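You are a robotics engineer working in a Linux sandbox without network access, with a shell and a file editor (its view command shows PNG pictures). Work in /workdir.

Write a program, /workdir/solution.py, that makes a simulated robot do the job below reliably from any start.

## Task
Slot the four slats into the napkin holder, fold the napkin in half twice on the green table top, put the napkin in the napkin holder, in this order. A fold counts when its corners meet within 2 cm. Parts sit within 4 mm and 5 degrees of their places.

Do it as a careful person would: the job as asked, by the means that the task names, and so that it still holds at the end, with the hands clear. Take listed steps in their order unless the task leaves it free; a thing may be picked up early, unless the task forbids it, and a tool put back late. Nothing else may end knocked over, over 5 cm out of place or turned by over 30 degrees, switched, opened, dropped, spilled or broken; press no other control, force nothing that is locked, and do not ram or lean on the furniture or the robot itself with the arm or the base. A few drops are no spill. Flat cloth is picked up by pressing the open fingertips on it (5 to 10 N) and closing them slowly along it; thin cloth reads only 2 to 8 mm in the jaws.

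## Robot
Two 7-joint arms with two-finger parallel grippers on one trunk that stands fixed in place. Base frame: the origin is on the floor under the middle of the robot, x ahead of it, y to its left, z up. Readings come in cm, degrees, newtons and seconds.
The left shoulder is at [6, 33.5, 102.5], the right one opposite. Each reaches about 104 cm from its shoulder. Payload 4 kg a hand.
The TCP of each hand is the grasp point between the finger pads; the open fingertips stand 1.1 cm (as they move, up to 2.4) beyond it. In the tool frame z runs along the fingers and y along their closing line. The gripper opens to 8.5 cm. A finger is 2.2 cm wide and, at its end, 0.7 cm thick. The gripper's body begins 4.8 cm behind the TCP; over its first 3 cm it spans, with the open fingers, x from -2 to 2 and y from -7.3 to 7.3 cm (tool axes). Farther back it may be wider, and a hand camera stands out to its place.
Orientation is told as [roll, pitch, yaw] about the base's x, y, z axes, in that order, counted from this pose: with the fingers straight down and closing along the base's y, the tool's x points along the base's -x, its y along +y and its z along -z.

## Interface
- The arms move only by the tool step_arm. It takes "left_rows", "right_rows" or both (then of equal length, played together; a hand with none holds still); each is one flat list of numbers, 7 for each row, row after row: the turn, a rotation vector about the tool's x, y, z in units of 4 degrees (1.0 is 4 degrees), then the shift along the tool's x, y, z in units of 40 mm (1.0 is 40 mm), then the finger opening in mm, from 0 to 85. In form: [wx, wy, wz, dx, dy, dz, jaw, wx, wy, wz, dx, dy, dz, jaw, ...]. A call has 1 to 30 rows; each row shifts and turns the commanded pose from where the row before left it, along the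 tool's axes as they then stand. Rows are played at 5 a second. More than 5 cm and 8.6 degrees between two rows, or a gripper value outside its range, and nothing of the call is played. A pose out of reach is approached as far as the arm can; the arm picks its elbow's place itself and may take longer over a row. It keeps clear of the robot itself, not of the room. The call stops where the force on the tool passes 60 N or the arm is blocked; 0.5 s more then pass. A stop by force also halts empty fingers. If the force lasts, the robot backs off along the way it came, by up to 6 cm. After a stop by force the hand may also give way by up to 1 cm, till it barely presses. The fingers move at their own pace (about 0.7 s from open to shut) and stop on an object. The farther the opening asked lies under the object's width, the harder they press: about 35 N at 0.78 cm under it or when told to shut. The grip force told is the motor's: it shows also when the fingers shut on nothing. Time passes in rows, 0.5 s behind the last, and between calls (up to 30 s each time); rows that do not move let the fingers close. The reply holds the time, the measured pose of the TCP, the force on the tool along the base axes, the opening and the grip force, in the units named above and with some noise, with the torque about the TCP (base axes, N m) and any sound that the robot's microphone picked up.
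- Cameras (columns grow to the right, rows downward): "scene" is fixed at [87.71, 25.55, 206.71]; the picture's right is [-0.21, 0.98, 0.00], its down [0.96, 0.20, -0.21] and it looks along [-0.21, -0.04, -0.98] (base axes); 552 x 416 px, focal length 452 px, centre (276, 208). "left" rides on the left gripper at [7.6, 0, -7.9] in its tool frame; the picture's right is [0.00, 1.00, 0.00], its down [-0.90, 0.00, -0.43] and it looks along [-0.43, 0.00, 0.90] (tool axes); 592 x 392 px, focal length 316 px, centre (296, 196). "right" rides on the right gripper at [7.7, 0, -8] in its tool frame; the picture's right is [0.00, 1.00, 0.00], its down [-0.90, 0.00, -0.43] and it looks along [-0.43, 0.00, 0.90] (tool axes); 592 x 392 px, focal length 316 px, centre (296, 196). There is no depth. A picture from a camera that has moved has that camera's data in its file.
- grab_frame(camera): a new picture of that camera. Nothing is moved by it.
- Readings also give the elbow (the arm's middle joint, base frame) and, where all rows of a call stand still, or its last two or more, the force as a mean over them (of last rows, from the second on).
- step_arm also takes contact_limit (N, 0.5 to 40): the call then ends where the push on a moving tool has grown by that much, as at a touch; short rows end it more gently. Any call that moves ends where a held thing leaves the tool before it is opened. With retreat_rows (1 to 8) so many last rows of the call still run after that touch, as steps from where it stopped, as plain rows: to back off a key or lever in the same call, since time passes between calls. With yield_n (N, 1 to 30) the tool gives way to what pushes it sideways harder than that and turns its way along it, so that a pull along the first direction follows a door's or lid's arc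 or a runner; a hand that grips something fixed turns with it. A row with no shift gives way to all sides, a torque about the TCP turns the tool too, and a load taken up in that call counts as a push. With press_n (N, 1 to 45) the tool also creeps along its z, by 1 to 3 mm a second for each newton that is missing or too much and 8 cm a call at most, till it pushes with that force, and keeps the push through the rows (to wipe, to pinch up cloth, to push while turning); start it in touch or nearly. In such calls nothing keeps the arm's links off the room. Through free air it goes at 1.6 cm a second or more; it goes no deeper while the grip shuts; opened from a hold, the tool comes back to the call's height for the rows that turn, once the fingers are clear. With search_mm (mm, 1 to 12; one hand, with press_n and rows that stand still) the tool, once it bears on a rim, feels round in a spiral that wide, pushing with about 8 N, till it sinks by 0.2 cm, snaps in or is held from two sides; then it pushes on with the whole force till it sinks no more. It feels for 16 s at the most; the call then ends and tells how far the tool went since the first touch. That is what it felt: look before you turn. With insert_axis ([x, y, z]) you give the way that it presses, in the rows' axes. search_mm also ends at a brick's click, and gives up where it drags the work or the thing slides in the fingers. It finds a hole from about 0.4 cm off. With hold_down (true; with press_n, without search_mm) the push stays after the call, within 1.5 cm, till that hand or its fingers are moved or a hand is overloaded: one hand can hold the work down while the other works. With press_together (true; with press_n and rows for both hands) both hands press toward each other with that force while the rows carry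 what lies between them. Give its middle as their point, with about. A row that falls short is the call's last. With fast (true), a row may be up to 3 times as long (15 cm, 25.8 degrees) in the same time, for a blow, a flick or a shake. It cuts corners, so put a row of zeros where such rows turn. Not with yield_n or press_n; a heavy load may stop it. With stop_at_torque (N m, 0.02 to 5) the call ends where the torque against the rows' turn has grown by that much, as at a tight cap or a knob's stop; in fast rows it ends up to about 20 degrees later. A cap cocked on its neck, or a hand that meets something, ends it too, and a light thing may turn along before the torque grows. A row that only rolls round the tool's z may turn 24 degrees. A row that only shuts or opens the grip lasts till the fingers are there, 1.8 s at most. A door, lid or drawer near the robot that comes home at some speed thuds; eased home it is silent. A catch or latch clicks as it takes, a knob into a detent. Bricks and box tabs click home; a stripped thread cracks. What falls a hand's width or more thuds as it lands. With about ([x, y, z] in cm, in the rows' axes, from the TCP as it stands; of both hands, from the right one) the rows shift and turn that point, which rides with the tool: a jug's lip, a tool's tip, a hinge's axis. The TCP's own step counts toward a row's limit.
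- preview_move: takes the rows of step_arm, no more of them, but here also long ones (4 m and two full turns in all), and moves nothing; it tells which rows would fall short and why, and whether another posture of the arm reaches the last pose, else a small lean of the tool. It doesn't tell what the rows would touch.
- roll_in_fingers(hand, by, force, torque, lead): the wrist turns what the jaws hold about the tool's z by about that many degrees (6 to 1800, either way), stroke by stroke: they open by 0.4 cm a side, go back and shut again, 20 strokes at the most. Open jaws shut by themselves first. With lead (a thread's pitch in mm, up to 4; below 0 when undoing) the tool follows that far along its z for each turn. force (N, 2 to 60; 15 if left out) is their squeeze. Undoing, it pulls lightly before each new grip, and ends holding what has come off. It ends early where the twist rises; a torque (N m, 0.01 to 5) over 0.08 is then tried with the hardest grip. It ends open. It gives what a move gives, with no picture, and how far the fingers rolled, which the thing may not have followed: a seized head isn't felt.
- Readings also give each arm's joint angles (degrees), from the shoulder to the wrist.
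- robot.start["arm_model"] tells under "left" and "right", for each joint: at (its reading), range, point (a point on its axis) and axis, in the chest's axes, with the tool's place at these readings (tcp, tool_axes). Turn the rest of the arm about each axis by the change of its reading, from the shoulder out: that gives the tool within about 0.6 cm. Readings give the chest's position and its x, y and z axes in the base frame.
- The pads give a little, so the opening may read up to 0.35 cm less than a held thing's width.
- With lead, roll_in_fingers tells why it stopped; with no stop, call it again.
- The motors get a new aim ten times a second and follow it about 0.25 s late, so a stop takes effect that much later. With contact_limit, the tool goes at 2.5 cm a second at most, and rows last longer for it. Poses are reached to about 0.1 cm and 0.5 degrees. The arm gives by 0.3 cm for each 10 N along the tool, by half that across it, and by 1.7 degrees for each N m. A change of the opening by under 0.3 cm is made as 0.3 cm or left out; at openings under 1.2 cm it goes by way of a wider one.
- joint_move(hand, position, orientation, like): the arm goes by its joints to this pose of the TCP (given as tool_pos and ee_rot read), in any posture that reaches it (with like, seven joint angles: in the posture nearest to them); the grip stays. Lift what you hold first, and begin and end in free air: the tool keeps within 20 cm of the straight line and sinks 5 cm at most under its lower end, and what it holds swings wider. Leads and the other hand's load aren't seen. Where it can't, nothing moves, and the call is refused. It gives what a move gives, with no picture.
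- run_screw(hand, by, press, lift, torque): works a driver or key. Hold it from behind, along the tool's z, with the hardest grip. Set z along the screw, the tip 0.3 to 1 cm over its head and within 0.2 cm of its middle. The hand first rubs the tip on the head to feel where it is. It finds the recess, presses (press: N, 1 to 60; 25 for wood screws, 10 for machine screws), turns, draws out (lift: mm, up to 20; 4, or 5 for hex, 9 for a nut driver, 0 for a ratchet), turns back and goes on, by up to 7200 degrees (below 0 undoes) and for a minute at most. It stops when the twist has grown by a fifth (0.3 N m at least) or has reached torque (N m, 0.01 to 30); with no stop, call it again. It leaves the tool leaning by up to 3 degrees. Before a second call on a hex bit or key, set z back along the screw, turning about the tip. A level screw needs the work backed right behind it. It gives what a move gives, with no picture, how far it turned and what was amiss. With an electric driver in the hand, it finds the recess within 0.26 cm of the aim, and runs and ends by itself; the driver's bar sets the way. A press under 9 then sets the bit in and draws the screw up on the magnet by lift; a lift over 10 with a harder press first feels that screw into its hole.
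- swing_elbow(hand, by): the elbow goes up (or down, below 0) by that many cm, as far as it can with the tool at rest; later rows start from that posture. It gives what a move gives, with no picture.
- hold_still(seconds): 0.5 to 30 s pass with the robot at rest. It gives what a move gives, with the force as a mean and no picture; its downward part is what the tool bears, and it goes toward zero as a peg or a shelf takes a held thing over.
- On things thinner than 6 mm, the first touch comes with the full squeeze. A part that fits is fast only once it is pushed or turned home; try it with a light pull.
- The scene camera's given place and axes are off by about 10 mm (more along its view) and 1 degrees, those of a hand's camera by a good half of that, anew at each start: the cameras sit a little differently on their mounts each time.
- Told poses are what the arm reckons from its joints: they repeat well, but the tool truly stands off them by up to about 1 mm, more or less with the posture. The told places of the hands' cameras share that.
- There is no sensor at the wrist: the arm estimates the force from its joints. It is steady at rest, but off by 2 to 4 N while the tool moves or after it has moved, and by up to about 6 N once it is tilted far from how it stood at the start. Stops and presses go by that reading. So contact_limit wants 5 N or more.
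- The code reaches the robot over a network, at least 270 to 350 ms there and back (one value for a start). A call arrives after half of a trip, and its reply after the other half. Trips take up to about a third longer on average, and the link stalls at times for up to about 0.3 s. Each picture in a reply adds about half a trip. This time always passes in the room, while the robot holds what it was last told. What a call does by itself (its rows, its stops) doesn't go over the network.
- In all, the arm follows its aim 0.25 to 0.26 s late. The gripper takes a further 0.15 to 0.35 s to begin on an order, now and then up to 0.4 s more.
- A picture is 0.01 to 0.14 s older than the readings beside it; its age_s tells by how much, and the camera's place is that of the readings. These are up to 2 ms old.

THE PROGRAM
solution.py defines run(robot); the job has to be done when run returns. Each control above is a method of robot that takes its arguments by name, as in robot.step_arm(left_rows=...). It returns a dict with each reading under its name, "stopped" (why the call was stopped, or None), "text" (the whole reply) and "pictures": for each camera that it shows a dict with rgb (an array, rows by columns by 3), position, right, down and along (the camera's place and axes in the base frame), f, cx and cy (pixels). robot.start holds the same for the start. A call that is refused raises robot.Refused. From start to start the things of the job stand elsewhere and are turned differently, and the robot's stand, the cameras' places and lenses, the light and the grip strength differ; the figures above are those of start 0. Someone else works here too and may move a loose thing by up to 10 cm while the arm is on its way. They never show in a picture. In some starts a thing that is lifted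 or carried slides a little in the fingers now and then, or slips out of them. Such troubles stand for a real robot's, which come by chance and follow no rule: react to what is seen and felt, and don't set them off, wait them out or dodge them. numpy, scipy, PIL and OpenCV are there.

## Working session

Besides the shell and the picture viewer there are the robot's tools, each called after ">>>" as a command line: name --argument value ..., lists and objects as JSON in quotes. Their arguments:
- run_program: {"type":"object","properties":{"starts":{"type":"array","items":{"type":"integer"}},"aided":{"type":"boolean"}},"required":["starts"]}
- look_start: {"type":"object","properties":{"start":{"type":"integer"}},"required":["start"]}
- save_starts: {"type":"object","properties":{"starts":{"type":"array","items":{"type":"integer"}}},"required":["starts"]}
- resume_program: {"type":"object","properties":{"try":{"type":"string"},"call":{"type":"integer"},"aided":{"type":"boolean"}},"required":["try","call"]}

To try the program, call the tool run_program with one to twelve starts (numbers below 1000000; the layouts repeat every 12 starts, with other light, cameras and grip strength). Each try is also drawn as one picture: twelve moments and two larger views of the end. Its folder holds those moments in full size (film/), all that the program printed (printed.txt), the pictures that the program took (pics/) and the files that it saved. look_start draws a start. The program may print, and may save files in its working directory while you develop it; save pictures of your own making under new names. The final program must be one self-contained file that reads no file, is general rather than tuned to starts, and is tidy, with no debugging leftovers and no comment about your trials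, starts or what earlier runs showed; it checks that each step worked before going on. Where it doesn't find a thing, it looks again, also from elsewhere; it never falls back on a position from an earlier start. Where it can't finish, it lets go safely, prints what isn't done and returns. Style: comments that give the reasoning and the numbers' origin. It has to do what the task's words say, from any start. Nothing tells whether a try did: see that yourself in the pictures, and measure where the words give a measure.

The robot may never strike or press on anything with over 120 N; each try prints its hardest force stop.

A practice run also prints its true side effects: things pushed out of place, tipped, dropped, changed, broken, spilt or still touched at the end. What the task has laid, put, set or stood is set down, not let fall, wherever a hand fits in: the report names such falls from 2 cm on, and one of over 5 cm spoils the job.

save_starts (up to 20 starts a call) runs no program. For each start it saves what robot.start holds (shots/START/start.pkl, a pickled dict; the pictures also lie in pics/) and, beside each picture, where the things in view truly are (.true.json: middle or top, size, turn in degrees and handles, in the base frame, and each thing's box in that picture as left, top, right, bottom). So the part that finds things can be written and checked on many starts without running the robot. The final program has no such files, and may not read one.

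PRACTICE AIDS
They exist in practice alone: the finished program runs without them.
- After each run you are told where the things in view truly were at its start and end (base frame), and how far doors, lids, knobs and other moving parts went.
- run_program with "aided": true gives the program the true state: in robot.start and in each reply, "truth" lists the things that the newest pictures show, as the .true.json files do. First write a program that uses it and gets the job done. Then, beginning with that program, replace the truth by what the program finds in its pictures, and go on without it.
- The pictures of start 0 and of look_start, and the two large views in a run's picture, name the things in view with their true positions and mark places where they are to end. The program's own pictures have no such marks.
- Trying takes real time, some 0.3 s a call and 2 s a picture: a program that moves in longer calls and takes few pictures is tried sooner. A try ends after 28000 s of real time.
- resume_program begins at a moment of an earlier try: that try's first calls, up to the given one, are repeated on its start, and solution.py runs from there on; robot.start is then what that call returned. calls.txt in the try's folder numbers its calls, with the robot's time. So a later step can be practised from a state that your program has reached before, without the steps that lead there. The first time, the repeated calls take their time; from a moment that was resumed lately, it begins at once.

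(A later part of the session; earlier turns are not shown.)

```bash
cd /workdir; ls; ls src dev; wc -l src/*.py dev/*.py; cat src/a_head.py
```

```text
dev
m_hand.png
m_scene.png
pics
runs
shots
solution.py
src
start0
z.png
z2.png
dev:
base0.py
base1.py
c3.py
c4.py
cloth1.py
cloth2.py
dbg.py
e10.py
e11.py
e12.py
e13.py
e14.py
e15.py
e16.py
e9.py
m1.py
mm.py
mock.py
mont.py
reach.py
sh.py
sum.sh
sum2.py
t1.py
v1.py

src:
a_head.py
b_vision.py
c_bench.py
d_slats.py
   173 src/a_head.py
   349 src/b_vision.py
   135 src/c_bench.py
   366 src/d_slats.py
    33 dev/base0.py
    85 dev/base1.py
    33 dev/c3.py
    50 dev/c4.py
    24 dev/cloth1.py
    32 dev/cloth2.py
    23 dev/dbg.py
    58 dev/e10.py
    72 dev/e11.py
   103 dev/e12.py
    94 dev/e13.py
    32 dev/e14.py
   115 dev/e15.py
    76 dev/e16.py
    62 dev/e9.py
   148 dev/m1.py
    19 dev/mm.py
    34 dev/mock.py
    14 dev/mont.py
    20 dev/reach.py
    23 dev/sh.py
    10 dev/sum2.py
    21 dev/t1.py
   215 dev/v1.py
  2419 total
"""Slot four slats into the napkin holder, fold the napkin twice, lay it in the holder."""
import itertools
import math

import cv2
import numpy as np
from scipy.spatial.transform import Rotation

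HANDS = ("left", "right")
OTHER = {"left": "right", "right": "left"}
SIDE = {"left": 1, "right": -1}
UP = np.array([0.0, 0.0, 1.0])


class Mishap(Exception):
    """A step did not work; the program looks again and goes on from what it sees."""


class GiveUp(Exception):
    """The job cannot be finished."""


# ---------------------------------------------------------------- geometry

def unit(azimuth):
    a = math.radians(azimuth)
    return np.array([math.cos(a), math.sin(a), 0.0])


def azimuth_of(v):
    return math.degrees(math.atan2(v[1], v[0]))


def wrap(angle, period=360.0):
    return (angle + period / 2) % period - period / 2


def apart(a, b):
    """Distance seen from above."""
    return np.linalg.norm((np.asarray(a) - b)[..., :2], axis=-1)


def turn_by(rotvec):
    return cv2.Rodrigues(np.radians(np.array(rotvec, float)))[0]


def turn_z(angle):
    return turn_by([0.0, 0.0, angle])


def join_axes(heading, lean_x=0.0, lean_y=0.0):
    """Tool axes with x towards the heading and the fingers leaning from straight down towards (lean_x, lean_y)."""
    return turn_by([lean_y, -lean_x, 0.0]) @ turn_z(heading) @ np.diag([1.0, -1.0, -1.0])


def split_axes(axes):
    """The inverse of join_axes."""
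    d = axes[:, 2]
    lean = d[:2] / max(np.hypot(*d[:2]), 1e-9) * math.degrees(math.acos(np.clip(-d[2], -1, 1)))
    return np.r_[azimuth_of((turn_by([lean[1], -lean[0], 0]).T @ axes)[:, 0]), lean]


def tip_reach(opening):
    """How far the fingertips stand beyond the TCP: they swing on 5.75 cm links, from 1.1 (open) to 2.4 (shut)."""
    return math.sqrt(5.75 ** 2 - (opening / 2 - 0.55) ** 2) - 3.3


def gripper_points(opening):
    """Points on the outside of fingers, body and camera, in the tool's frame, for judging clearance."""
    y, tip = opening / 2, tip_reach(opening)
    profile = [(1.1, y, tip), (1.1, y + 0.75, tip), (1.1, y + 0.75, tip - 1.2), (1.1, y + 1.35, tip - 1.9),
               (1.35, y + 1.35, tip - 3.3), (1.35, y + 3.1, tip - 4.7), (2.0, 7.0, -6.0), (3.8, 4.0, -7.8)]
    rim = np.vstack([np.linspace(a, b, 4) for a, b in zip(profile, profile[1:])])
    camera = np.mgrid[6:9.1:1.5, -4.5:4.6:1.5, -6.5:-6].reshape(3, -1).T
    return np.vstack([rim * [x, side, 1] for x in (-1, 0, 1) for side in (-1, 1)] + [camera])


# ---------------------------------------------------------------- arms

class Arms:
    """Turns tool poses (place, axes[, opening in cm]) into rows, and tells which poses are in reach."""
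    UPPER_ARM, FOREARM, HAND = 42.08, 31.43, 30.95  # lengths between the joints of the arm model

    def __init__(self, robot):
        self.robot = robot
        self.reading = robot.start
        chest = np.array(robot.start["chest position"], float)
        self.shoulder = {h: chest + [6.0, SIDE[h] * 33.5, 0.0] for h in HANDS}
        self.jaw = {h: float(np.clip(robot.start[h + "_width"], 0, 8.5)) for h in HANDS}

    def pose(self, hand):
        turn = Rotation.from_euler("xyz", self.reading[hand + "_ee_rot"], degrees=True).as_matrix()
        return np.array(self.reading[hand + "_tool_pos"], float), turn @ np.diag([-1.0, 1.0, -1.0])

    def width(self, hand):
        return self.reading[hand + "_width"]

    def posture(self, hand, place, axes):
        """Shoulder-to-wrist distance, the three wrist angles and the arm's azimuth, with the elbow up."""
        d = axes[:, 2]
        span = place - self.HAND * d - self.shoulder[hand]
        stretch = np.linalg.norm(span)
        cosine = (stretch ** 2 + self.FOREARM ** 2 - self.UPPER_ARM ** 2) / (2 * stretch * self.FOREARM)
        slope = math.asin(span[2] / stretch) - math.acos(max(-1.0, min(1.0, cosine)))
        azimuth = azimuth_of(span)
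        forearm = unit(azimuth) * math.cos(slope) + UP * math.sin(slope)
        under = unit(azimuth) * math.sin(slope) - UP * math.cos(slope)
        bend = math.degrees(math.acos(max(-1.0, min(1.0, forearm @ d))))
        twist = math.degrees(math.atan2(unit(azimuth + 90) @ d, under @ d))
        roll = math.degrees(math.atan2(forearm @ axes[:, 1], forearm @ axes[:, 0]))
        return stretch, bend, twist, roll, azimuth

    def margin(self, hand, place, axes, *_):
        """Room left to the nearest limit, roughly in cm; a nearly straight wrist counts as one, as it is singular."""
        stretch, bend, twist, roll, _ = self.posture(hand, place, axes)
        return min(73.4 - stretch, stretch - 26, (116 - bend) / 3, (bend - 18) / 3, (135 - abs(twist)) / 8,
                   (170 - abs(roll)) / 5)

    def angles(self, hand, place, axes):
        """Heading and lean, the heading unwound so that the last joint stays within its range on the way."""
        angles = split_axes(axes)
        *_, roll, azimuth = self.posture(hand, place, axes)
        angles[0] = azimuth + roll + wrap(angles[0] - azimuth - roll)
        return angles

    def between(self, hand, start, goal, share):
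        a, b = self.angles(hand, *start[:2]), self.angles(hand, *goal[:2])
        return start[0] + (goal[0] - start[0]) * share, join_axes(*(a + (b - a) * share))

    def rows(self, ways, step):
        """Rows of at most `step` cm and 8 degrees that take the hands through their poses together."""
        state = {h: (*self.pose(h), self.jaw[h]) for h in ways}
        rows = {h: [] for h in ways}
        for k in range(max(map(len, ways.values()))):
            goals = {h: (*way[min(k, len(way) - 1)], state[h][2])[:3] for h, way in ways.items()}
            count = 1
            for h, goal in goals.items():
                change = self.angles(h, *goal[:2]) - self.angles(h, *state[h][:2])
                count = max(count, math.ceil(np.linalg.norm(goal[0] - state[h][0]) / step - 0.02),
                            math.ceil((abs(change[0]) + np.hypot(*change[1:])) / 8 - 0.02))
            for h, goal in goals.items():
                poses = [self.between(h, state[h], goal, i / count) for i in range(count + 1)]
                for (place, axes), (next_place, next_axes) in zip(poses, poses[1:]):
                    turn = Rotation.from_matrix(axes.T @ next_axes).as_rotvec(degrees=True)
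                    rows[h].append([*turn / 4, *(next_place - place) @ axes / 4, goal[2] * 10])
            state = goals
        return rows

    def play(self, rows, **options):
        """Returns whether all rows were played to their end."""
        for first in range(0, len(next(iter(rows.values()))), 30):
            part = {h: r[first:first + 30] for h, r in rows.items()}
            flat = {h + "_rows": [float(x) for row in r for x in row] for h, r in part.items()}
            self.reading = self.robot.step_arm(**flat, **options)
            self.jaw.update({h: r[-1][6] / 10 for h, r in part.items()})
            if self.reading["stopped"] or "out of reach" in self.reading["text"]:
                return False
        return True

    def follow(self, ways, step=4.0, **options):
        if min(self.margin(h, *pose) for h, way in ways.items() for pose in way) < -2:
            raise Mishap("a pose lies out of reach")
        return self.play(self.rows(ways, step), **options)

    def move(self, hand, *way, step=4.0, **options):
        return self.follow({hand: way}, step, **options)

    def grip(self, hands, *openings, **options):
        return self.play({h: [[0.0] * 6 + [w * 10] for w in openings] for h in hands}, **options)

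    def settle(self):
        self.reading = self.robot.hold_still(seconds=0.5)
```

```bash
cd /workdir; cat src/b_vision.py
```

```text
# ---------------------------------------------------------------- pictures

# The hand cameras' told place and axes (right, down, along) in the tool's frame.
CAMERA_PLACE = np.array([7.65, 0.0, -7.94])
CAMERA_AXES = np.array([[0, -0.9026, -0.4306], [1, 0, 0], [0, -0.4306, 0.9026]])
CUBE = np.array(list(itertools.product((-1.0, 1.0), repeat=3)))


def grow(mask, by):
    """Widens a mask by so many cells, or narrows it if `by` is negative."""
    disc = cv2.getStructuringElement(cv2.MORPH_ELLIPSE, (2 * abs(by) + 1,) * 2)
    return (cv2.dilate if by > 0 else cv2.erode)(mask.astype(np.uint8), disc) > 0


def patches(mask, least):
    """The connected patches of at least so many cells, the largest first."""
    count, labels, stats, _ = cv2.connectedComponentsWithStats(mask.astype(np.uint8), connectivity=4)
    return [labels == i for i in sorted(range(1, count), key=lambda i: -stats[i, 4]) if stats[i, 4] >= least]


def rectangle(points):
    """Middle, sides and turn (within 45 degrees) of the smallest rectangle round the points, seen from above."""
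    middle, sides, turn = cv2.minAreaRect(points[:, :2].astype(np.float32))
    if round((turn - wrap(turn, 90)) / 90) % 2:
        sides = sides[::-1]
    return np.r_[middle, points[0, 2]], np.array(sides), wrap(turn, 90)


class Camera:
    """What has been learnt of one camera: how it truly sits on its mount, and how it renders the table's green."""

    def __init__(self, off_cm, off_degrees):
        self.fix = np.zeros(6)
        self.spread = np.repeat([off_cm, off_degrees], 3)
        self.green = None


class View:
    """One picture, with its pixels sorted by colour."""

    def __init__(self, camera, picture):
        self.camera = camera
        self.told = (np.array(picture["position"], float),
                     np.array([picture["right"], picture["down"], picture["along"]], float).T)
        self.f, self.centre = picture["f"], np.array([picture["cx"], picture["cy"]]) - 0.5
        self.rgb = np.asarray(picture["rgb"], np.float32)
        self.size = np.array(self.rgb.shape[1::-1])
        # log(R/G) and log(G/B), counted from those of the table, are free of shading and of the camera's cast.
        smooth = cv2.GaussianBlur(self.rgb, (0, 0), 0.7) + 4
        tint, bright = np.log(smooth[..., :2] / smooth[..., 1:]), smooth.max(2)
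        if camera.green is None:
            lit = tint[(bright > 60) & (tint[..., 1] > 0.08)]
            greenness = lit[:, 1] - 3 * lit[:, 0]
            camera.green = np.median(lit[greenness > np.percentile(greenness, 90)], axis=0)
            for _ in range(3):
                camera.green = np.median(lit[np.linalg.norm(lit - camera.green, axis=1) < 0.07], axis=0)
        # The limits lie midway between the table (0, 0), wood (0.35, 0.15), slats (0.8, -0.1) and blue (-0.2, -0.6).
        a, b = np.moveaxis(tint - camera.green, 2, 0)
        self.green = (np.abs(a) < 0.11) & (b > -0.09 + 0.7 * np.maximum(a, 0)) & (bright > 35)
        self.red = (a - 0.45 * b > 0.45) & (bright > 25)
        self.wood = (a > 0.16) & (b > 0.7 * a - 0.24) & ~self.red & (bright > 45)
        self.blue = (b < -0.38) & (a < 0.05) & (bright > 35)
        self.dark = (bright < 62) & ~self.red & ~self.green

    def pose(self, fix=None):
        fix = self.camera.fix if fix is None else fix
        place, axes = self.told
        return place + axes @ fix[:3], axes @ turn_by(fix[3:])

    def tool(self):
        """The pose of the tool that carried the camera."""
        axes = self.told[1] @ CAMERA_AXES.T
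        return self.told[0] - axes @ CAMERA_PLACE, axes

    def project(self, points, fix=None):
        place, axes = self.pose(fix)
        local = (points - place) @ axes
        return self.centre + self.f * local[..., :2] / np.maximum(local[..., 2:], 0.5)

    def on_level(self, pixels, z):
        """Where the rays of these pixels meet the height z."""
        place, axes = self.pose()
        pixels = np.asarray(pixels, float)
        rays = np.concatenate([(pixels - self.centre) / self.f, np.ones(pixels.shape[:-1] + (1,))], -1) @ axes.T
        return place + rays * (z - place[2]) / np.minimum(rays[..., 2:], -0.05)

    def at(self, mask, pixels, outside=False):
        cell = np.rint(pixels).astype(int)
        inside = ((cell >= 0) & (cell < self.size)).all(-1)
        cell = np.clip(cell, 0, self.size - 1)
        return np.where(inside, mask[cell[..., 1], cell[..., 0]], outside)

    def shows(self, mask, points, outside=False):
        return self.at(mask, self.project(points), outside)

    def cover(self, things):
        """The pixels that these things take up."""
        mask = np.zeros(self.rgb.shape[:2], np.uint8)
        for thing in things:
            for middle, half in thing.boxes:
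                corners = np.clip(self.project(thing.world(middle + CUBE * half)), -4000, 4000)
                cv2.fillConvexPoly(mask, cv2.convexHull(np.rint(corners * 8).astype(np.int32)), 1, shift=3)
        return mask > 0

    def table_top(self):
        """The pixels of the table and of what lies on it: the hull of the large green patches."""
        green = patches(grow(self.green, -2), 1200)
        mask = np.zeros(self.rgb.shape[:2], np.uint8)
        if green:
            cv2.fillConvexPoly(mask, cv2.convexHull(np.argwhere(np.any(green, axis=0))[:, ::-1].astype(np.int32)), 1)
        return mask > 0


class Thing:
    """A rigid thing made of boxes, each a (middle, half sizes) in the thing's own frame."""
    boxes = ()

    def __init__(self, place, axes, boxes=None):
        self.place, self.axes = np.array(place, float), axes
        self.boxes = self.boxes if boxes is None else np.array(boxes, float)
        self.support = None  # set by fit: for each view, the share of the outline found where it should be

    def world(self, points):
        return self.place + np.asarray(points) @ self.axes.T

    def local(self, points):
        return (points - self.place) @ self.axes

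    def moved(self, change):
        return type(self)(self.world(change[:3]), self.axes @ turn_by(change[3:6]), self.boxes)

    def distance(self, points):
        excess = np.abs(self.local(points)[..., None, :] - self.boxes[:, 0]) - self.boxes[:, 1]
        return (np.linalg.norm(np.maximum(excess, 0), axis=-1) + np.minimum(excess.max(-1), 0)).min(-1)

    def edges(self, eye):
        """(start, end, outward) of each edge between a face that the eye sees and one that it doesn't."""
        for middle, half in self.boxes:
            facing = np.array([eye - middle < -half, eye - middle > half])
            for (k, i, j), si, sj in itertools.product(((0, 1, 2), (1, 2, 0), (2, 0, 1)), (0, 1), (0, 1)):
                if facing[si, i] != facing[sj, j]:
                    out = np.zeros(3)
                    out[[i, j]] = 2 * si - 1, 2 * sj - 1
                    along = np.eye(3)[k] * (half[k] - 0.2)  # corners are blurred
                    yield middle + out * half - along, middle + out * half + along, out

    def outline(self, view):
        """Points of the silhouette, their pixels and the outward normals there."""
        rows = []
        for start, end, out in self.edges(self.local(view.pose()[0])):
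            length = np.linalg.norm(end - start)
            points = np.linspace(start, end, max(4, int(length / 0.4)))
            rows.append([points, points + 0.05 * (end - start) / length, points + 0.05 * out])
        points = np.concatenate(rows, axis=1)
        pixels, along, outward = view.project(self.world(points))
        normals = (along - pixels)[:, ::-1] * [1, -1]
        normals /= np.linalg.norm(normals, axis=1, keepdims=True) + 1e-9
        normals *= np.sign(((outward - pixels) * normals).sum(1))[:, None]
        keep = ((pixels > 5) & (pixels < view.size - 6)).all(1)
        if len(self.boxes) > 1:
            keep &= ~view.at(view.cover([self]), pixels + 2.5 * normals)
        return points[0, keep], pixels[keep], normals[keep]


class Slat(Thing):
    """Axes: along its length, through its faces, across its width. Sizes as measured in calibrated pictures."""
    boxes = np.array([([0, 0, 0], [9.65, 0.45, 2.0])])
    body = np.mgrid[-9.4:9.5:0.94, -0.25:0.3:0.5, -1.8:1.9:0.9].reshape(3, -1).T
    weight, shading = 0.2, 1

    @staticmethod
    def colours(view):
        return view.red, ~view.red & ~view.dark

    def flipped(self, along, across):
        """The same slat with its axes named the other way round (signs of 1 or -1)."""
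        return Slat(self.place, self.axes * [along, along * across, across])

    def lowest(self):
        return self.world(CUBE * self.boxes[0, 1])[:, 2].min()


class Holder(Thing):
    """Its origin is the middle of the base's top. Sizes as measured in calibrated pictures: a base of 24 x 24 x 1 cm,
    and posts 3.2 cm high, each a core with two outer cheeks and an inner pillar, between which the slots lie."""
    POST = 3.2
    SLOT_LINE, SLOT_END = 10.45, 9.75
    boxes = np.array([([0, 0, -0.5], [12, 12, 0.5])] + [
        ([sx * x, sy * y, 1.6], [a, b, 1.6]) for sx, sy in CUBE[::2, :2]
        for x, y, a, b in ((10.78, 10.78, 1.03, 1.03), (11.46, 9.4, 0.35, 0.35), (9.4, 11.46, 0.35, 0.35),
                           (9.45, 9.45, 0.4, 0.4))])
    weight, shading = 0.05, 1

    @staticmethod
    def colours(view):
        return view.wood | view.red, ~view.wood & ~view.red & ~view.dark

    def slot(self, k):
        """A slat seated in side k."""
        return Slat(self.world(unit(90 * k) * self.SLOT_LINE + 2.0 * UP), self.axes @ turn_z(90 * k + 90))

    def filled(self, sides):
        """The holder with slats in these sides."""
        slats = [(self.local(self.slot(k).place), np.abs(turn_z(90 * k + 90) @ Slat.boxes[0, 1])) for k in sides]
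        return Holder(self.place, self.axes, [*Holder.boxes, *slats])


class OpenFingers(Thing):
    """The straight edges of the two pads at full opening, in the tool's frame, short of their rounded corners.
    They move with the camera, so the arm's own errors don't enter and they weigh much more than the holder."""
    weight, shading = 2.0, 0

    @staticmethod
    def colours(view):
        return ~view.green & ~view.wood & ~view.red, view.green

    def edges(self, eye):
        for side in (1, -1):
            yield from np.array([([-1.02, 4.25, -1.2], [-1.02, 4.25, 0.4], [-1, -1, 0]),
                                 ([-0.55, 4.25, 0.91], [0.55, 4.25, 0.91], [0, -1, 1]),
                                 ([1.1, 4.94, 0.1], [1.1, 4.94, 0.55], [1, 1, 0]),
                                 ([1.0, 4.45, 0.79], [1.0, 4.8, 0.79], [1, 0, 1])]) * [1, side, 1]


def find_edges(view, thing, reach, hidden):
    """Looks along each normal of the outline, up to `reach` pixels, for the change from the thing's colour to the
    background's. Returns the points that have one, their normals, where it lies, and how many points were in view."""
    points, pixels, normals = thing.outline(view)
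    if hidden is not None:
        clear = ~view.at(hidden, pixels - 3 * normals) & ~view.at(hidden, pixels + 3 * normals)
        points, pixels, normals = points[clear], pixels[clear], normals[clear]
    steps = np.arange(-reach - 3, reach + 3.5)
    inside, outside = (view.at(m, pixels[:, None] + steps[:, None] * normals[:, None]) for m in thing.colours(view))
    crossing = inside[:, 1:-5] & inside[:, 2:-4] & outside[:, 5:-1] & outside[:, 6:]
    found = crossing.any(1)
    offset = steps[3:-3][np.where(crossing, np.abs(steps[3:-3]), np.inf).argmin(1)][found]
    pixels, normals = pixels[found], normals[found]
    # To a fraction of a pixel: add up how much of the inner colour the blurred pixels hold. For coloured things only
    # the hue counts, as their side faces and shadows change the brightness right at the edge.
    for _ in range(3 if found.any() else 0):
        line = pixels[:, None] + (offset[:, None] + np.arange(-3.5, 3.6, 0.5))[..., None] * normals[:, None]
        colour = cv2.remap(view.rgb, line.astype(np.float32), None, cv2.INTER_LINEAR, borderMode=cv2.BORDER_REPLICATE)
        inner, outer = colour[:, :3].mean(1), colour[:, -3:].mean(1)
        grey = (inner + outer) / (np.linalg.norm(inner + outer, axis=1, keepdims=True) + 1e-6)
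        axis = inner - outer - thing.shading * grey * ((inner - outer) * grey).sum(1, keepdims=True)
        share = ((colour - outer[:, None]) * axis[:, None]).sum(2) / (((inner - outer) * axis).sum(1)[:, None] + 1e-6)
        offset = offset + np.clip(0.5 * share[:, 3:-3].sum(1) - 2.25, -1.5, 1.5)
    return points[found], normals, (pixels * normals).sum(1) + offset, len(points)


def fit(thing, views, freedom, reaches=(12, 8, 5, 3, 2, 2), cameras=(), known=(), hidden=None):
    """Moves the thing till its silhouette lies on the edges seen (robust least squares). `freedom` is how far off it
    may be, in cm and degrees along and about its own axes. The mounts of `cameras` are fitted along with it, helped
    by `known`, pairs of a view and a thing whose place is certain."""
    spread = np.concatenate([freedom] + [camera.spread for camera in cameras])
    free = np.flatnonzero(spread)
    x = np.concatenate([np.zeros(6)] + [camera.fix for camera in cameras])
    sights = [(view, None) for view in views] + list(known)

    def misfit(x):
        moved, fixes = thing.moved(x), dict(zip(cameras, x[6:].reshape(-1, 6)))
        return [(view.project((other or moved).world(points), fixes.get(view.camera)) * normals).sum(1) - edge
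                for (view, other), (points, normals, edge, _) in zip(sights, matches)]

    for reach in reaches:
        matches = [find_edges(view, other or thing.moved(x), reach, hidden) for view, other in sights]
        trust = np.concatenate([np.full(len(m[0]), (other or thing).weight) for m, (_, other) in zip(matches, sights)])
        for _ in range(2):
            error = np.concatenate(misfit(x))
            slope = np.array([np.concatenate(misfit(x + 0.01 * np.eye(len(x))[i])) - error for i in free]).T / 0.01
            weight = trust / (1 + (error / (0.3 * reach)) ** 2)
            x[free] -= np.linalg.solve(slope.T @ (slope * weight[:, None]) + np.diag(spread[free] ** -2.0),
                                       slope.T @ (weight * error) + x[free] / spread[free] ** 2)
        for camera, fix in zip(cameras, x[6:].reshape(-1, 6)):
            camera.fix = fix.copy()
    fitted = thing.moved(x)
    fitted.support = np.array([(np.abs(e) < 1.5).sum() / max(m[3], 20) for e, m in zip(misfit(x), matches)])
    return fitted


def find_holder(view, level, level_doubt=0.0, last=None):
    """The holder, as the square of wood on the table, or None. `level` is the height of its base's top, if doubtful
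    to be corrected from its size in the picture; its sides keep the numbers that they had in `last`."""
    eye = view.pose()[0]
    span = view.f / (eye[2] - level)  # pixels to a cm
    wood = (view.wood | view.red) & view.table_top()
    for patch in patches(grow(grow(grow(wood, 1), -1 - int(2.5 * span)), int(2.5 * span)), 200 * span ** 2):
        middle, sides, turn = rectangle(view.on_level(np.argwhere(patch)[:, ::-1], level))
        if level_doubt:
            middle = eye + (middle - eye) * np.clip(24.3 / sides.mean(), 0.7, 1.4)
        if last:
            turn += 90 * round((azimuth_of(last.axes[:, 0]) - turn) / 90)
        holder = fit(Holder(middle, turn_z(turn), last and last.boxes), [view], [2, 2, level_doubt, 0, 0, 5],
                     (20, 12, 8, 5, 3, 2, 2))
        if holder.support[0] > 0.5:
            return holder
    return None


def filled_share(slat, views):
    """How much of the slat's body falls on red, or where the fingers or the picture's border hide it."""
    return np.mean([view.shows(view.red | view.dark, slat.world(Slat.body), True) for view in views])


def find_slats(views, spot, level, seated):
    """The loose slats round a spot, however they lie. Space is carved down to what is red in all views; slats are
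    the straight bars in it, and the roll of each is that which fits the edges best."""
    cells = spot * [1, 1, 0] + np.mgrid[-17:17:0.4, -17:17:0.4, level + 0.4:level + 10:0.4].reshape(3, -1).T
    for view in views:
        cells = cells[view.shows(view.red | view.dark, cells, True)]
    cells = cells[np.sum([view.shows(view.red, cells) for view in views], axis=0) >= len(views) - 1]
    for slat in seated:
        cells = cells[slat.distance(cells) > 0.8]
    chance, slats = np.random.default_rng(0), []
    for _ in range(7):
        if len(cells) < 200:
            break
        best = 0, None, None
        for a, b in chance.choice(cells, (600, 2)):
            if np.linalg.norm(a - b) > 9:
                along = (b - a) / np.linalg.norm(b - a)
                where = (cells - a) @ along
                near = ((cells - a) ** 2).sum(1) - where ** 2 < 0.7 ** 2
                count = np.minimum(np.unique(np.floor(where[near]), return_counts=True)[1], 12).sum()
                best = max(best, (count, a, along), key=lambda entry: entry[0])
        if best[0] < 100:
            break
        _, middle, along = best
        for _ in range(4):
            where = (cells - middle) @ along
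            bar = ((cells - middle) ** 2).sum(1) - where ** 2 < 2.3 ** 2
            middle = cells[bar].mean(0)
            along = np.linalg.eigh(np.cov(cells[bar].T))[1][:, 2]
        middle = middle + along * np.percentile((cells[bar] - middle) @ along, [1, 99]).mean()
        level_side = unit(azimuth_of(along) + 90)
        upright, tries = np.c_[along, level_side, np.cross(along, level_side)], []
        for roll in np.arange(0, 180, 22.5):
            slat = Slat(middle, upright @ turn_by([roll, 0, 0]))
            slat.place[2] += max(0.0, level - slat.lowest())
            tries.append(fit(slat, views, [1.5, 1, 1, 15, 5, 5], (14, 9, 5, 3, 2)))
        slat = max(tries, key=lambda s: s.support.mean() + filled_share(s, views))
        if slat.support.mean() > 0.3 and filled_share(slat, views) > 0.8 and slat.lowest() > level - 0.6 and all(
                (other.distance(slat.world(Slat.body)) < 0).mean() < 0.1 for other in slats + seated):
            slats.append(slat)
            bar = slat.distance(cells) < 1.2
        cells = cells[~bar]
    return slats
```

```bash
cd /workdir; cat src/c_bench.py
```

```text
# ---------------------------------------------------------------- the workplace

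class Bench:
    """The robot at the table: moving about, looking, and what is known of table and holder."""

    def __init__(self, robot):
        self.robot, self.arms = robot, Arms(robot)
        # The mounts' errors as the robot's description gives them.
        self.cameras = {"scene": Camera(1.2, 1.0), "left": Camera(0.5, 0.6), "right": Camera(0.5, 0.6)}
        self.table = self.holder = None
        self.seated = []

    @property
    def level(self):
        """The height of the table top, 1 cm under the holder's floor."""
        return self.holder.place[2] - 1.0

    def go(self, ways, step=4.0):
        """A move through free air."""
        if not self.arms.follow(ways, step):
            raise Mishap("a move was cut short")

    def rest_pose(self, hand):
        """Before the shoulder and a little outward: clear of the table, the other arm and the scene camera's view."""
        return self.arms.shoulder[hand] + [31, 14 * SIDE[hand], 0], join_axes(60 * SIDE[hand]), 8.5

    def rest(self, *hands):
        for hand in hands:
            if np.linalg.norm(self.arms.pose(hand)[0] - self.rest_pose(hand)[0]) > 3:
                self.go({hand: [self.rest_pose(hand)]})

    def rise(self, hand, by, opening=None):
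        """Lifts a hand, drawing it towards the shoulder as far as the arm needs for that."""
        place, axes = self.arms.pose(hand)
        inward = unit(azimuth_of(self.arms.shoulder[hand] - place))
        way = [place + UP * by + inward * d for d in range(8)]
        goal = next((p for p in way if self.arms.margin(hand, p, axes) > 0), way[0])
        return self.arms.move(hand, (goal, axes, self.arms.jaw[hand] if opening is None else opening), step=2.0)

    def look(self, camera):
        if camera != "scene":
            self.arms.settle()
        return View(self.cameras[camera], self.robot.grab_frame(camera=camera)["pictures"][camera])

    def look_at(self, hand, target, distance, slant=(0, 0), heading=None):
        """A picture of the target, with the line of sight leaning by `slant`, or as near to that as the arm reaches."""
        arms = self.arms
        outward = azimuth_of(target - arms.shoulder[hand])
        now = arms.angles(hand, *arms.pose(hand))[0]
        headings = outward + np.arange(-150, 151, 15) if heading is None else [heading]
        for extra, heading in sorted(itertools.product(range(-20, 61, 4), headings),
                                     key=lambda e: abs(e[0]) + 0.04 * abs(e[1] - now)):
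            sight = join_axes(heading, *(slant + unit(outward)[:2] * extra))
            axes = np.c_[sight[:, 1], -sight[:, 0], sight[:, 2]] @ CAMERA_AXES.T
            place = target - sight[:, 2] * distance - axes @ CAMERA_PLACE
            if arms.margin(hand, place, axes) > 1.5 and place[2] > self.level + 13 and axes[2, 2] < -0.5:
                self.rest(OTHER[hand])
                self.go({hand: [(place, axes, 8.5)]})
                return self.look(hand)
        raise Mishap("a place cannot be looked at")

    def nearer_hand(self, target):
        return min(HANDS, key=lambda h: apart(target, self.arms.shoulder[h]))

    def search_holder(self):
        """The scene camera first, then the hand cameras from high up along the table."""
        self.rest(*HANDS)
        # Before anything is measured, the holder is taken to be at desk height, and its size tells the rest.
        level, doubt = (self.holder.place[2], 0.0) if self.table else (75.0, 4.0)
        for hand, ahead, aside in ((None, 0, 0), ("right", 65, 25), ("left", 65, -10), ("left", 65, 20)):
            if hand:
                self.go({hand: [(self.arms.shoulder[hand] + [ahead - 25, aside, 12], join_axes(0, 40), 8.5)]})
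            holder = find_holder(self.look(hand or "scene"), level, doubt, self.holder)
            self.rest(*HANDS)
            if holder:
                self.holder = holder
                return
        raise GiveUp("the napkin holder is not to be seen")

    def calibrate(self):
        """Finds the holder, the table's height and the three cameras' true mounts in one fit. Each hand sees the
        holder with four turns of the wrist, which tells a fault of the mount from one in the holder's place."""
        for _ in range(4):
            self.search_holder()
            views = []
            for hand in ("right", "left"):
                outward = azimuth_of(self.holder.place - self.arms.shoulder[hand])
                for turn, distance in ((-130, 40), (-50, 33), (30, 42), (110, 33)):
                    views.append(self.look_at(hand, self.holder.place, distance, heading=outward + turn * SIDE[hand]))
                    self.holder = find_holder(views[-1], self.holder.place[2], 2.0, self.holder) or self.holder
            for camera in self.cameras.values():
                camera.fix = np.zeros(6)
            holder = fit(self.holder, views, [2, 2, 2, 0, 0, 3], (30, 22, 14, 10, 6, 4, 3, 2, 2),
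                         [self.cameras[h] for h in HANDS], [(view, OpenFingers(*view.tool())) for view in views])
            self.rest(*HANDS)
            scene = self.look("scene")
            seen = fit(holder, [scene], np.zeros(6), (16, 12, 8, 5, 3, 2), [self.cameras["scene"]])
            # If the holder was moved meanwhile, some of the views don't agree.
            if holder.support[:len(views)].min() > 0.5 and seen.support[0] > 0.4:
                self.holder = holder
                middle, sides, turn = rectangle(scene.on_level(np.argwhere(grow(scene.table_top(), 2))[:, ::-1], self.level))
                self.table = Thing(middle, turn_z(turn), [([0, 0, -1.5], [*sides / 2, 1.5])])
                return
        raise GiveUp("the pictures of the holder do not agree")

    def table_cells(self, height, border=0.0, pitch=0.5):
        """A grid over the table, at that height above it."""
        a, b = self.table.boxes[0, 1, :2] + border
        x, y = np.mgrid[-a:a:pitch, -b:b:pitch]
        return self.table.world(np.dstack([x, y, np.full(x.shape, height)]))

    def inside_rim(self, points):
        """How far the points lie from the table's nearest edge."""
        return (self.table.boxes[0, 1, :2] - np.abs(self.table.local(points)[..., :2])).min(-1)

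    def inspect_holder(self, hand=None):
        """Measures the holder from above and tells which of its sides have a slat seated. Returns the view."""
        for _ in range(3):
            view = self.look_at(hand or self.nearer_hand(self.holder.place), self.holder.place, 36)
            holder = fit(self.holder, [view], [1, 1, 0, 0, 0, 3])
            if holder.support[0] < 0.6:
                holder = find_holder(view, self.holder.place[2], last=self.holder)
            if not holder:
                self.search_holder()
                continue
            moved = apart(holder.place, self.holder.place)
            # Seen from the holder's middle, a slat that stands 0.4 cm high shows 1 pixel further out.
            slats = [fit(holder.slot(k), [view], [0.05, 0.03, 0.03, 0, 0, 0], (3, 2)) for k in range(4)]
            self.seated = [k for k in range(4) if slats[k].support[0] > 0.55 and filled_share(slats[k], [view]) > 0.75]
            self.holder = fit(holder.filled(self.seated), [view], [0.3, 0.3, 0, 0, 0, 1], (4, 3, 2))
            if moved < 4:
                return view
        raise Mishap("the holder could not be measured")
```

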